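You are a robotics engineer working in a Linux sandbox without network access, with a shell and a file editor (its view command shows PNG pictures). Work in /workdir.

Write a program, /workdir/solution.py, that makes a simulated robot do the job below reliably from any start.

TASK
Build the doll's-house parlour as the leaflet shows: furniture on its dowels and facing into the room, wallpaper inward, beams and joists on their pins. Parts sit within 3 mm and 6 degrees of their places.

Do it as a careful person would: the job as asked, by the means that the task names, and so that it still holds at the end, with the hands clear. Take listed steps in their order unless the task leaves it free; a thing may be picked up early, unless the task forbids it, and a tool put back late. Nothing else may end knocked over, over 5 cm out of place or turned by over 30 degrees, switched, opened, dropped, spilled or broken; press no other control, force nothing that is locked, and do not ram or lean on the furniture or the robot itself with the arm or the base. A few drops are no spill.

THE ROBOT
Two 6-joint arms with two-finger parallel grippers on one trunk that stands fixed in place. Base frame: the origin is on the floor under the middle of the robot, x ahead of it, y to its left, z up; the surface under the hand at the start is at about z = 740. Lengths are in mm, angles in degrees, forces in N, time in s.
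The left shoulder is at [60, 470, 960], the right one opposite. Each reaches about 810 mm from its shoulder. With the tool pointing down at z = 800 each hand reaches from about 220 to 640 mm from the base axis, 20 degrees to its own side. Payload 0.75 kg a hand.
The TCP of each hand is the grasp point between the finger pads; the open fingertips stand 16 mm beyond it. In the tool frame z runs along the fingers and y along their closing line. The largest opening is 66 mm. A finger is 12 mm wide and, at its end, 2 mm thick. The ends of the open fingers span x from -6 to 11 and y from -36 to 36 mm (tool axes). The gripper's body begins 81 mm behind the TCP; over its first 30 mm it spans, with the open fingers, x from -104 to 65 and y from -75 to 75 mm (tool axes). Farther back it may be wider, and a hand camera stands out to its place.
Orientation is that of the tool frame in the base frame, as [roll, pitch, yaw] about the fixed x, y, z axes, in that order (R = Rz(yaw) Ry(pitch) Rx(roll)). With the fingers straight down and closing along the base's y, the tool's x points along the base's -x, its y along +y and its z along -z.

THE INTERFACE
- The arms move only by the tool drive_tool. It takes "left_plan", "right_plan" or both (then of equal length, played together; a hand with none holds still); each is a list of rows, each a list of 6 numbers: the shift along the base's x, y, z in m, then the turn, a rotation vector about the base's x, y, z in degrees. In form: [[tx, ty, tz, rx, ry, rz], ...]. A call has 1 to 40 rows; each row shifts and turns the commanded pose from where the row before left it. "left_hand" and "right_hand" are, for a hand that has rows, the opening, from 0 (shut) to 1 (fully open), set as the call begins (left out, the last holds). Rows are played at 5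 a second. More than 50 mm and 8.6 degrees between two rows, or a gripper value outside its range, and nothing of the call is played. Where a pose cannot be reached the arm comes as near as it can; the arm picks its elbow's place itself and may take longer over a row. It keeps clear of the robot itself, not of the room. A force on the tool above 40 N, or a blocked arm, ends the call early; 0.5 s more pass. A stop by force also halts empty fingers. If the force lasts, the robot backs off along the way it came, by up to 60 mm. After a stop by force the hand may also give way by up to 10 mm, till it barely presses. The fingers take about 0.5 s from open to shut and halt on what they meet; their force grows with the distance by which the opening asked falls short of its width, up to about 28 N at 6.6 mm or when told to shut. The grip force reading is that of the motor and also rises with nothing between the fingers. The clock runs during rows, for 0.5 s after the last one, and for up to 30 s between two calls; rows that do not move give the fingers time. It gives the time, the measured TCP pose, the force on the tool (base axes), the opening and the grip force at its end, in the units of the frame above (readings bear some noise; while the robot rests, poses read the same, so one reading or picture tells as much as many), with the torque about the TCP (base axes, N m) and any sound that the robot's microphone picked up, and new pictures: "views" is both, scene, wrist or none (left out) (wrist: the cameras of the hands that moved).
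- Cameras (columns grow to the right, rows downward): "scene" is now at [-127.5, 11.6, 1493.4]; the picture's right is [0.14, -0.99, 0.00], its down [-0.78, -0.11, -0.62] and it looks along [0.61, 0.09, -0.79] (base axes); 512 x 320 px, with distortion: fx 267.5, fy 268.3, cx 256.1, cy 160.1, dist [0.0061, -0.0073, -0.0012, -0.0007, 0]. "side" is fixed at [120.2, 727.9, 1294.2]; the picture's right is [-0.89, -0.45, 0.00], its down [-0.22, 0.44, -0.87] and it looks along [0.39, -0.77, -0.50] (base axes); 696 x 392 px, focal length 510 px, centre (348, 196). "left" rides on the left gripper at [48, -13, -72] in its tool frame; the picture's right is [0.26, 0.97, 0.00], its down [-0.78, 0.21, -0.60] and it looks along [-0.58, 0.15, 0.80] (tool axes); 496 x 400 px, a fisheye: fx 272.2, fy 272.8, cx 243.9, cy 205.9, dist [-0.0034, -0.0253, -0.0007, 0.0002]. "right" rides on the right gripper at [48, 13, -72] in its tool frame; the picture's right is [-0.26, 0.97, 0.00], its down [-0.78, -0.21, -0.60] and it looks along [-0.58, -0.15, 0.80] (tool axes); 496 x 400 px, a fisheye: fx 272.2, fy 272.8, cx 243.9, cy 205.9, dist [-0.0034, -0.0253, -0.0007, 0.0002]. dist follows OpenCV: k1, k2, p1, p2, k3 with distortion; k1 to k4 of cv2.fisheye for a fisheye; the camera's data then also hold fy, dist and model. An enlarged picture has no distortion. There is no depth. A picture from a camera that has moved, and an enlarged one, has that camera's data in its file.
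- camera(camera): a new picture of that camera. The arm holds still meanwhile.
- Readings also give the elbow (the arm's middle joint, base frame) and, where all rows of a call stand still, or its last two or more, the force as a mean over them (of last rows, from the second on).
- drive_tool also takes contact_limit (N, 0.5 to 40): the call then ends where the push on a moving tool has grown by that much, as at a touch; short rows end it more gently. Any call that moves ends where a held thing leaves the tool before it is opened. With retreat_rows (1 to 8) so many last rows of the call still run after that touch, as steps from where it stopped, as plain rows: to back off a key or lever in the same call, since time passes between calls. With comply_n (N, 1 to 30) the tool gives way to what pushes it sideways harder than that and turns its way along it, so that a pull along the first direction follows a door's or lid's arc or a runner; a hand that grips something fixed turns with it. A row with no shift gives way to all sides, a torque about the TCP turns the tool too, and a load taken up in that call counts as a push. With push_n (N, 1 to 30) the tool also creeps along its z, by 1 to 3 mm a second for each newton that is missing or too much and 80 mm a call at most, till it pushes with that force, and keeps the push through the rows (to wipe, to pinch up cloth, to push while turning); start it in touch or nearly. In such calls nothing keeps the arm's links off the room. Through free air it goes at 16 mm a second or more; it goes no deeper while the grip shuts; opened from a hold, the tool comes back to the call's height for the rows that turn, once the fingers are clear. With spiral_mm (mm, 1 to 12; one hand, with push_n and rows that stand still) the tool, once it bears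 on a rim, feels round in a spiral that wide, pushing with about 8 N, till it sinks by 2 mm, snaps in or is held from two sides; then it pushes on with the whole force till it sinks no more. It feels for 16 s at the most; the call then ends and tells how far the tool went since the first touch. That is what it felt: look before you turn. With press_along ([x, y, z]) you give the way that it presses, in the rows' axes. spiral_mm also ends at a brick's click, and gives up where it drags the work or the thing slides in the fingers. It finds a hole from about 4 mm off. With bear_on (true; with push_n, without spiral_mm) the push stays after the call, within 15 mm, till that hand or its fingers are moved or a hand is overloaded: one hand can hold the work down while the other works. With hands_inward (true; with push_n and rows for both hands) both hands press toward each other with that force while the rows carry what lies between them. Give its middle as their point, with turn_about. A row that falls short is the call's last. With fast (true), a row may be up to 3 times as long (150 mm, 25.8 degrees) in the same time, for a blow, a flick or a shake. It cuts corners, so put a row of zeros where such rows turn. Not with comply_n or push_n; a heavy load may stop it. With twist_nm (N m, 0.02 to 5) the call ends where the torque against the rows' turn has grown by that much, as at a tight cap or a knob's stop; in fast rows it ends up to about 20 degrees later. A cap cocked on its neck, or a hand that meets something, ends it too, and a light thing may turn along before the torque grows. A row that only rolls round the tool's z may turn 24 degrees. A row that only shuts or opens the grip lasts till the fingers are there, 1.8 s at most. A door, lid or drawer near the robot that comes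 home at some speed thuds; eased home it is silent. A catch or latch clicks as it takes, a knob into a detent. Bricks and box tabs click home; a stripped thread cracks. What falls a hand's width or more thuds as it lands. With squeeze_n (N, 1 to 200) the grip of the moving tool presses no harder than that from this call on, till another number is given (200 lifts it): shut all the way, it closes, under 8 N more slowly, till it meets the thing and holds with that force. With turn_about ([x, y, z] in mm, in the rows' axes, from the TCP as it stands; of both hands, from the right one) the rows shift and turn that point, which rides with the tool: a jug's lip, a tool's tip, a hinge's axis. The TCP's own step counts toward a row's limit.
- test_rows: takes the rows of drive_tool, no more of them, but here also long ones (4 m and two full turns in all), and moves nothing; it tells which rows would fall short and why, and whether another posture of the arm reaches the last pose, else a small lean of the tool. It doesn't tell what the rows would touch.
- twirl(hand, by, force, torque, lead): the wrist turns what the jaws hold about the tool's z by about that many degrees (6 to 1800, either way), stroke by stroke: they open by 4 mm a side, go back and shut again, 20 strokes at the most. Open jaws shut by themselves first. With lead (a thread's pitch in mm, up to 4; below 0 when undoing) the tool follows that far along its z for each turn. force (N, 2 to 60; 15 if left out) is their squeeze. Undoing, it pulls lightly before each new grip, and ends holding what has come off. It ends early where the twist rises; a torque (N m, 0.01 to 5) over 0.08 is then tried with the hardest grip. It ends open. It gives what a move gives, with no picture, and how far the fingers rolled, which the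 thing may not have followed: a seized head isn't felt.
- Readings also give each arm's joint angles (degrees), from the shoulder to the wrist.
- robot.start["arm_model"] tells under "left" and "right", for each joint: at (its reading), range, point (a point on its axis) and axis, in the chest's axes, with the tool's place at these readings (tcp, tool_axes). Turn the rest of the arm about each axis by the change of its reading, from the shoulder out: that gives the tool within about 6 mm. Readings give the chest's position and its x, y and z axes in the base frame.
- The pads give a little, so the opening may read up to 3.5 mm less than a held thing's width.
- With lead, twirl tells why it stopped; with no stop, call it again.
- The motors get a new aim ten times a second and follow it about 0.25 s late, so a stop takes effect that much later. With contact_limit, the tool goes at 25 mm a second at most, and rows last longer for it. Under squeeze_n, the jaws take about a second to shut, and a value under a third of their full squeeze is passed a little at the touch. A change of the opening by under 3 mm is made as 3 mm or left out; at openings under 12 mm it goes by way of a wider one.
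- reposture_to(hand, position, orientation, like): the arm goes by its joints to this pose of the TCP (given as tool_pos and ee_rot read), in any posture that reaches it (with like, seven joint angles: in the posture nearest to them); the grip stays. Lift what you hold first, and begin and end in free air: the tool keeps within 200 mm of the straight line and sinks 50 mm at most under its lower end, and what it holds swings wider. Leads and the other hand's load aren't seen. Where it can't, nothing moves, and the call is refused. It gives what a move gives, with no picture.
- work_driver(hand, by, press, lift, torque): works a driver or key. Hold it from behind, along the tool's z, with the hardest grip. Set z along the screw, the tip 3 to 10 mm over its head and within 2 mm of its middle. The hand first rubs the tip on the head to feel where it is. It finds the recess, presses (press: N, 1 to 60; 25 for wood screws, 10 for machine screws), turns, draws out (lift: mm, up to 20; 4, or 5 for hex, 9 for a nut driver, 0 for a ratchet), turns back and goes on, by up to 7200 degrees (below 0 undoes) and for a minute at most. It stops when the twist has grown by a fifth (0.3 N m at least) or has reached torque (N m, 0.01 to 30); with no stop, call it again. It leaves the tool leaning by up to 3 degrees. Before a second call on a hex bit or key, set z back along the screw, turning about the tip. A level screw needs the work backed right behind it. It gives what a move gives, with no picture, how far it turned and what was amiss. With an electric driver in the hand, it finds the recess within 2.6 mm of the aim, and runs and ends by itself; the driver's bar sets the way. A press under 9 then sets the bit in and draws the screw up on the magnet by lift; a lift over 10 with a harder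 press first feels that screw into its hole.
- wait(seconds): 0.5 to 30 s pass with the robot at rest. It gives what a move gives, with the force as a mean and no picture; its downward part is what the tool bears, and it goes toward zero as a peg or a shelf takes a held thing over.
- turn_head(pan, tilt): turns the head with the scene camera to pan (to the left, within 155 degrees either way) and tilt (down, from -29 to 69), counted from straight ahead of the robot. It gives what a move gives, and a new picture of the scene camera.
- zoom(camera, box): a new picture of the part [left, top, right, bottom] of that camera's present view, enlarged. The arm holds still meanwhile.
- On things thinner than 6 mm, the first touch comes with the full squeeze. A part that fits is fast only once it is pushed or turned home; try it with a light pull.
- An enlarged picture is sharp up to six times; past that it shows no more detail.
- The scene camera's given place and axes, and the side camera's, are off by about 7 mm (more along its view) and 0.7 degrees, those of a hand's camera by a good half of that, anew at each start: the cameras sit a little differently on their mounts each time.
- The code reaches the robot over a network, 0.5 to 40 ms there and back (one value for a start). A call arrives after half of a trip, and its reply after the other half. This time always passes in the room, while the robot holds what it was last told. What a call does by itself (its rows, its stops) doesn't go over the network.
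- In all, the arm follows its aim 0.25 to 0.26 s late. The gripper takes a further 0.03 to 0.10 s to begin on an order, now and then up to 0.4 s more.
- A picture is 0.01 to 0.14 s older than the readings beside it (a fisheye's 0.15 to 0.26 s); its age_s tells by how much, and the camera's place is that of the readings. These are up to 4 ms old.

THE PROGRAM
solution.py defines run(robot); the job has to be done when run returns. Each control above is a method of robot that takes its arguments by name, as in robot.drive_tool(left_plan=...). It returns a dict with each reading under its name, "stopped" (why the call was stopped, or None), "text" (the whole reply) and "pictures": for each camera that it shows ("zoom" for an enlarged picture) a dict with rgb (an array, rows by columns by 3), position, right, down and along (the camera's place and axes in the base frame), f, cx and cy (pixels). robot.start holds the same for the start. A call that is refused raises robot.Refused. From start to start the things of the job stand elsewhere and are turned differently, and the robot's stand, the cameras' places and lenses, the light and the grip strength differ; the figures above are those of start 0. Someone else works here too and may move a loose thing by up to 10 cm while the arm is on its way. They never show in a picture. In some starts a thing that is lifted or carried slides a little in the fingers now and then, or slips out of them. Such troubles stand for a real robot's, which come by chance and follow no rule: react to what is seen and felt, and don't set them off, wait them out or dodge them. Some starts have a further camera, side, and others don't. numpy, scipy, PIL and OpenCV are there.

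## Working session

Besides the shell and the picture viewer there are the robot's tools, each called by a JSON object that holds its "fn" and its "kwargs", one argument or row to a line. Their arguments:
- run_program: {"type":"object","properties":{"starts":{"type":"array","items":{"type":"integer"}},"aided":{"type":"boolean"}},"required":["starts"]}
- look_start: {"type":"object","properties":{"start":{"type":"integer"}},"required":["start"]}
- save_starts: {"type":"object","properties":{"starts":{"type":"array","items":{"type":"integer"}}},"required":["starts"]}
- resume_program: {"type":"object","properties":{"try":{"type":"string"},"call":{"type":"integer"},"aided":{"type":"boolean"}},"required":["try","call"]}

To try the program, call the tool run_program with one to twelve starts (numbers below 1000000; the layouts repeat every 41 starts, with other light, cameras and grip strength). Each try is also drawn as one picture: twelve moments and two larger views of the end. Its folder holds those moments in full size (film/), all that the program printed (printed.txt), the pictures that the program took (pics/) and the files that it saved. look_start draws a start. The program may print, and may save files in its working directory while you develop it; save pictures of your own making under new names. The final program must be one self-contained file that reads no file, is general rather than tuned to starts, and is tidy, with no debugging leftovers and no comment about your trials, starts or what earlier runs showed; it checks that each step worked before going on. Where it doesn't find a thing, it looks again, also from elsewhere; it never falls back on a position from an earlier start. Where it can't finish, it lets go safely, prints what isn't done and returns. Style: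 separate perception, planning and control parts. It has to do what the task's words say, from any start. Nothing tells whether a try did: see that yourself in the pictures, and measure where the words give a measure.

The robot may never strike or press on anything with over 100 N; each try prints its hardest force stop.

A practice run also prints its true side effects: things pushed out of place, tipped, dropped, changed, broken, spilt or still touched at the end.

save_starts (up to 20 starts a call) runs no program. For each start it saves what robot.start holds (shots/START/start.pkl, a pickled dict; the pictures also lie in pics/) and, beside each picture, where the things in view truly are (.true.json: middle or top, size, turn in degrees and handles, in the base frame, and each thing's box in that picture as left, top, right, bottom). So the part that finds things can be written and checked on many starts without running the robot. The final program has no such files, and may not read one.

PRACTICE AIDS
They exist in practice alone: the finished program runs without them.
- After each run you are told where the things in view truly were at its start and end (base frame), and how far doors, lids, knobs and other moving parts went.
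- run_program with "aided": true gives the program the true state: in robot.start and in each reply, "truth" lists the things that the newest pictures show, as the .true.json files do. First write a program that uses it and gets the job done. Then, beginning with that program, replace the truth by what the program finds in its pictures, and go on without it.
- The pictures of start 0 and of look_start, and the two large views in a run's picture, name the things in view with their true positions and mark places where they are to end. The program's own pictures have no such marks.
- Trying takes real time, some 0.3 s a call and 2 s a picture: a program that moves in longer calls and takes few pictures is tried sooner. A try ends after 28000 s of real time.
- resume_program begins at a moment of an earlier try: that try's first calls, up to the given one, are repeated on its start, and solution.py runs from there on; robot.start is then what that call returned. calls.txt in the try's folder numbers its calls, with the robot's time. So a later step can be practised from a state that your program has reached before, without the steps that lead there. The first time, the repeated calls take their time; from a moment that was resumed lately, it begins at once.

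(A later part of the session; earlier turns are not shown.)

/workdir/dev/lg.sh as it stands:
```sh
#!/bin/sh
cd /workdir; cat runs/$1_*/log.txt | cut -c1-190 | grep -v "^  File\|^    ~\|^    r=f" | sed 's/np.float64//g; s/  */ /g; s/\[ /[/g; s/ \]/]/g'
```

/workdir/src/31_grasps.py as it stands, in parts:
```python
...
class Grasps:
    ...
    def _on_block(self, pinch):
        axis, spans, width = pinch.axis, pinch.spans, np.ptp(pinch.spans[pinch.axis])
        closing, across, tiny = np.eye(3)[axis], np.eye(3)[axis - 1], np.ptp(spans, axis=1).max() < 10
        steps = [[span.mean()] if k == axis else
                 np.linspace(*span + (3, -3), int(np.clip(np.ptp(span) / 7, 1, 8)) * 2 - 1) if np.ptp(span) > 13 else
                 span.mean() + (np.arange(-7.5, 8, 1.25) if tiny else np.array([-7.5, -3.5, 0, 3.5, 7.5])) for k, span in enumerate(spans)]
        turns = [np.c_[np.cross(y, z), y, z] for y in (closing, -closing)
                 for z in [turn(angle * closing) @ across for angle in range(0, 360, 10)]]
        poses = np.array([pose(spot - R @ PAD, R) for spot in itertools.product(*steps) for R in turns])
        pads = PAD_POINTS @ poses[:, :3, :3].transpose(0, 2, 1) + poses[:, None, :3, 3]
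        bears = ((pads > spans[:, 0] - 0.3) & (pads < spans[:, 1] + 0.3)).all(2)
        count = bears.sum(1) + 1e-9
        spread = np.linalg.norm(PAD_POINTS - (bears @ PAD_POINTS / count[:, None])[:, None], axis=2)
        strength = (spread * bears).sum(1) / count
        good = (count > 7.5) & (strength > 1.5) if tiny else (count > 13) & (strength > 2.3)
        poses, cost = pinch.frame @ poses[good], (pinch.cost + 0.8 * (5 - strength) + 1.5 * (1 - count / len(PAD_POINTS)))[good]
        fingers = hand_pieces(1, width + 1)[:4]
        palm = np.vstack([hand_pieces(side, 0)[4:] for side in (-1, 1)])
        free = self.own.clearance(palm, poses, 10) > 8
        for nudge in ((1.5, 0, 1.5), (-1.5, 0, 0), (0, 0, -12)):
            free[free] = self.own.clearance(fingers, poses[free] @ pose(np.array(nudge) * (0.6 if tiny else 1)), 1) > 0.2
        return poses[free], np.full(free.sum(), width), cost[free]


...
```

```bash
cd /workdir; sed -i 's/fingers = hand_pieces(1, width + 1)\[:4\]/fingers = hand_pieces(1, width + (3.5 if tiny else 1))[:4]/' src/31_grasps.py; cat runs/01[89]_*/log.txt runs/021_*/log.txt | grep measure | sed 's/.*measure#[0-9]* \([a-z ]*\) d .*sh \([0-9.]*\).*/\1 \2/' | awk '{k=$1; a[k]=a[k]" "$NF} END{for(k in a) print k, a[k]}' | cut -c1-300; dev/lg.sh 021 | sed -n '/PART post c156/,/FITTED post/p' | head -90
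```

```text
table  0.78 0.71 0.75 0.77 0.71 0.73 0.65 0.51 0.40 0.41 0.43
clock  0.63 0.45 0.49 0.54 0.49 0.50 0.49 0.51
window  0.75 0.72 0.73 0.54 0.60 0.60 0.60 0.68
measure#87  -89.9
beam  0.57 0.38 0.47 0.46 0.43 0.56 0.57 0.68 0.61 0.58 0.74 0.73 0.73 0.67 0.62
long  0.71 0.65 0.56 0.66 0.73 0.67 0.68 0.72 0.67 0.69 0.67 0.60 0.60
dresser  0.75 0.65 0.42 0.66 0.67 0.66 0.69 0.66
armchair  0.69 0.63 0.65 0.58 0.61 0.55 0.53 0.67
post  0.50 0.50 0.47 0.50 0.47 0.44 0.48 0.45 0.53 0.46 0.49 0.40 0.38 0.55 0.51 0.49 0.52 0.53 0.43 0.53 0.55 0.68 0.62 0.55 0.53 0.56 0.48 0.56 0.48 0.49 0.46 0.49 0.49 0.51 0.46
joist  0.66 0.65 0.61 0.57 0.58 0.59 0.60 0.75 0.62 0.66 0.66 0.65 0.55 0.59 0.61 0.57 0.67
door  0.74 0.66 0.64 0.64 0.61 0.62 0.63 0.58 0.68 0.67 0.62 0.67
fireplace  0.85 0.77 0.61 0.71 0.65 0.59 0.55 0.60 0.64
PART post c156
 plan post ((0.9), ['l w18 at[0 0 100] tilt70 az-90']) 1.0s
 travel l err [-0.41 0.07 1.29 0.18 0.26 0.01] q [-4. 23. 130. 74. 75. 29.] t 305 c157
 look l [1.66 1.56 0.21 -0.17 0.03 -0.42] sd [0.61 0.33 0.69 0.11 0.16 0.07]
 measure#17 post d [0.06 0.02 0.42 0.11 -0.09 -0.01] ('sh 0.50', [141, 149]) [0.22 0.22 0.31 0.17 0.16 0.33] at [-144.94 350.02 14.42] lean 0.1 yaw -90.0
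 glide l by [-1.4 -20.6 -7.9] err [-0.1 1.24 -0.63 -0.05 0.31 0.23] F [-0.5 -0.5 -0.1] op 31.0
 look l [0.24 0.18 -0.14 -0.06 0.06 0.04] sd [0.52 0.32 0.59 0.1 0.14 0.06]
 measure#18 post d [-0. 0.16 -0.1 0.33 -0.14 0.9] ('sh 0.50', [163]) [0.27 0.4 0.36 0.23 0.18 0.37] at [-144.95 350.18 14.31] lean 0.5 yaw -89.1
 glide l by [-0.5 -15. -4.1] err [1.02 0.31 -1.1 0.14 -0.04 0.01] F [1.4 1.2 -0.7] op 31.0
 look l [-0.22 -0.01 0.09 -0.06 0.09 -0.09] sd [0.45 0.3 0.52 0.1 0.13 0.05]
 measure#19 post d [-0.05 -0.03 -0.04 -0. -0.01 0.44] ('sh 0.47', [160]) [0.24 0.33 0.26 0.19 0.17 0.34] at [-144.99 350.15 14.27] lean 0.5 yaw -88.7
 open l 0 -> 17.1 grip 29.6 F [0.7 -0.4 0.]
 open l 0 -> 17.1 grip 30.0 F [-0.1 -0.5 0.4]
 closed left 17.5 17.1 c162
 glide l by [-0.1 3.7 29.4] err [-1.18 -0.15 0.62 -0.15 -0.54 -0.31] F [-0.6 0.1 -0.5] op 17.1
 fit post [65. 100. 18.] c163
 look l [-0.98 -1.06 0.08 -0.41 0.15 0.1] sd [0.8 1.03 0.92 0.2 0.15 0.2]
 travel l err [0.59 0.5 -1.31 0.18 0.19 -0.05] q [55. 56. 59. -85. 50. -74.] t 330 c166
 look l [-0.53 -0.95 -0.07 0.03 -0.06 -0.12] sd [0.68 0.75 0.79 0.23 0.17 0.19]
 measure#20 post d [7.27 0.02 -0.68 0.09 -4.11 0.08] ('sh 0.50', [86, 13]) [0.68 0.32 1.06 0.21 0.27 0.48] at [72.11 99.89 39.92] lean 4.0 yaw -0.1
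 travel r err [-0.97 0.46 0.7 -0.13 0.05 0.24] q [25. 46. 60. 43. 63. -75.] t 335 c168
 look l [-0.12 -0.02 0.07 0.02 -0.07 -0.] sd [0.66 0.72 0.72 0.22 0.16 0.17]
 measure#21 post d [0.32 0.09 0.65 -0.09 -0.35 0.19] ('sh 0.47', [89, 59, 12]) [0.26 0.26 0.4 0.18 0.17 0.44] at [72.5 100.29 41.06] lean 4.4 yaw 0.1
 glide l by [0.1 0.1 -7.2] err [1.31 2.55 -3.61 0.22 0.2 -0.1] F [2.9 -2.6 -2.1] op 17.1
 look l [-0.16 -0.09 -0.16 0.01 -0.01 -0.] sd [0.63 0.68 0.72 0.21 0.16 0.16]
 measure#22 post d [-0.2 -0.3 -0.37 -0.19 0.19 0.07] ('sh 0.44', [92, 22, 9]) [0.26 0.25 0.42 0.19 0.21 0.42] at [65.63 102.56 28.83] lean 0.4 yaw -0.0
 glide l by [-1.3 -2.5 3.1] err [0.29 2.53 -0.88 0.22 0.05 0.37] F [1.5 -1.3 0.] op 17.1
 glide l by [-0.3 -2.5 0.9] err [0.32 -1.07 3.11 -0.29 -0.19 0.09] F [2. -2.2 -2.1] op 17.1
 glide l by [-0.3 1.1 -3.1] err [-0.22 -0.52 1.22 -0.01 -0.06 -0.06] F [2.3 -2.4 -1.6] op 17.1
 glide l by [0.2 0.5 -10.2] err [-0.47 0.38 3.87 -0.02 0.01 -0.22] F [0.2 0.3 -0.7] op 17.1
 glide l by [0.5 -0.4 6.1] err [-0.02 0.53 4.51 -0.5 -0.07 0.14] F [-1.2 0.1 0.] op 17.1
 glide l by [0. -0.5 -14.5] err [0.69 -0.73 5.54 -0.39 -0.51 -0.17] F [0.8 -1.4 -0.2] op 17.1
 glide l by [-0.7 0.7 4.5] err [-0.15 0.28 0.35 -0.05 0.06 -0.01] F [0. 1.1 -1.3] op 17.1
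 glide l by [0.1 -0.3 -10.4] err [1.06 -1.14 5.12 -0.24 -0.4 -0.03] F [0.5 -1.2 0.9] op 17.1
 glide l by [-1.1 1.1 4.9] err [-0.5 0.28 -1.85 0.21 0.36 -0.13] F [-0.5 -0.5 -0.9] op 17.1
 look l [0.05 -0.46 0.01 0.01 -0.03 -0.08] sd [0.63 0.68 0.74 0.21 0.16 0.16]
 measure#23 post d [0.26 0.13 -0.03 0.04 -0.16 -0.1] ('sh 0.48', [95, 30, 10]) [0.25 0.25 0.42 0.19 0.19 0.42] at [64.23 100.31 31.1] lean 0.3 yaw -0.3
 glide l by [0.5 0.1 0.9] err [0.31 0.2 1.77 0.04 -0.09 0.1] F [0.1 -1.1 -1.1] op 17.1
 glide l by [-0.3 -0.2 -10.8] err [0.56 -0.3 5.01 -0.23 -0.29 -0.16] F [1.1 -2. 0.9] op 17.1
 glide l by [-0.6 0.3 5.] err [0.48 0.74 1.09 -0.03 -0.34 0.16] F [1.2 -0.8 -0.5] op 17.1
 glide l by [-0.5 -0.7 -2.1] err [-0.57 -0.25 0.32 -0.12 0.26 -0.1] F [2.1 -1.1 -1.] op 17.1
 glide l by [0.6 0.3 -0.3] err [0.44 -0.31 2.47 -0.53 -0.5 0.01] F [2.1 -2.1 -1.1] op 17.1
 glide l by [-0.4 0.3 -2.5] err [-0.35 -0.07 0.6 -0.13 0.12 -0.06] F [0.4 -0.1 -0.7] op 17.1
 glide l by [0.3 0.1 -9.6] err [0.8 -1.38 5.53 -0.48 -0.25 -0.05] F [2.6 -3.9 0.3] op 17.1
 glide l by [-0.8 1.4 4.5] err [-0.78 0.31 -1.95 -0.03 0.3 -0.17] F [2.9 -4.9 -1.1] op 17.1
 glide l by [0.8 -0.3 1.] err [-0.54 0.99 -0.27 -0.1 0.16 0.12] F [0.2 -1.9 -1.7] op 17.1
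 glide l by [0.5 -1. 0.3] err [0.55 -0.09 3.31 0.1 -0.18 -0.05] F [0.1 1.2 0.4] op 17.1
 glide l by [-0.5 0.1 -3.3] err [0.56 -0.18 2.92 -0.46 -0.13 0.1] F [1.2 -1.7 -1.5] op 17.1
 glide l by [-0.6 0.2 -2.9] err [0.16 -0.07 1.03 -0.14 -0.06 -0.03] F [2. -1.5 -0.9] op 17.1
 glide l by [-0.2 0.1 -10.] err [1.75 -1.86 5.7 -0.4 -0.66 -0.15] F [3.4 -5.8 0.8] op 17.1
 glide l by [-1.8 1.9 4.3] err [0. 0.15 -0.97 0.04 0.06 -0.05] F [-0.2 -0.2 -1.5] op 17.1
 look l [0.34 1.07 0.01 -0.03 0.03 0.19] sd [0.63 0.68 0.76 0.21 0.16 0.16]
 measure#24 post d [-0.61 -0.04 -0.18 0.19 0.32 0.22] ('sh 0.45', [91, 26, 9]) [0.25 0.25 0.44 0.19 0.2 0.44] at [64.57 101.22 31.85] lean 0.5 yaw 0.4
 glide l by [-0.3 -0.8 0.1] err [0.2 -0.57 0.51 -0.1 -0. -0.14] F [-1.3 0.9 -0.7] op 17.1
 glide l by [-0.2 0.6 -0.5] err [0.17 1.29 -0.28 0.18 0.09 0.18] F [-1.2 2.1 -0.8] op 17.1
 glide l by [-0.2 -1.3 0.3] err [1.44 -2.1 4.2 -0.39 -0.32 -0.15] F [1.7 -3.1 -0.2] op 17.1
 glide l by [-1.4 2.1 -4.2] err [-0.35 0.47 -1.59 0.11 0.13 -0.04] F [0.2 -0.9 -0.9] op 17.1
 glide l by [0.3 -0.5 -7.4] err [1.08 -0.45 4.9 -0.08 -0.46 0.03] F [0.2 0.8 1.5] op 17.1
 glide l by [-1.1 0.4 5.1] err [0.52 -0.13 -0.41 -0.05 -0.04 0.13] F [1.5 -1.9 -1.2] op 17.1
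 glide l by [-0.5 0.1 -9.6] err [1.35 0.25 2.44 -0.11 -0.18 0.07] F [1.1 -1.6 -0.5] op 17.1
 glide l by [-1.3 -0.3 -11.4] err [0.99 0.71 3.55 -0.16 -0.24 0.04] F [0.6 -0.3 -0.3] op 17.1
 look l [-0.31 -1.05 -0.02 0. -0.03 -0.14] sd [0.63 0.64 0.74 0.21 0.17 0.16]
 measure#25 post d [-1.63 0.51 0.06 0.18 1.02 -0.14] ('sh 0.53', [100, 19, 14]) [0.26 0.23 0.47 0.2 0.22 0.43] at [64.52 99.88 17.63] lean 0.8 yaw -0.2
 open l 24.5 -> 24.8 grip 0.0 F [0.4 -0.2 -0.1]
 glide l by [-32.9 0.4 18.5] err [0.75 0.57 1. -0.06 -0.03 0.3] F [-0.1 -0.5 -2.1] op 24.8
 look l [0.22 -0.62 0.87 0.03 -0.18 -0.09] sd [0.59 0.66 0.56 0.2 0.15 0.13]
 measure#26 post d [-0.13 0.04 -0.1 0.17 0.01 -0.52] ('sh 0.46', [114, 36]) [0.25 0.32 0.46 0.24 0.22 0.48] at [64.87 100.04 17.9] lean 0.2 yaw -0.5
 FITTED post [-0.13 0.04 -0.1] lean 0.2 t 392 c215
```

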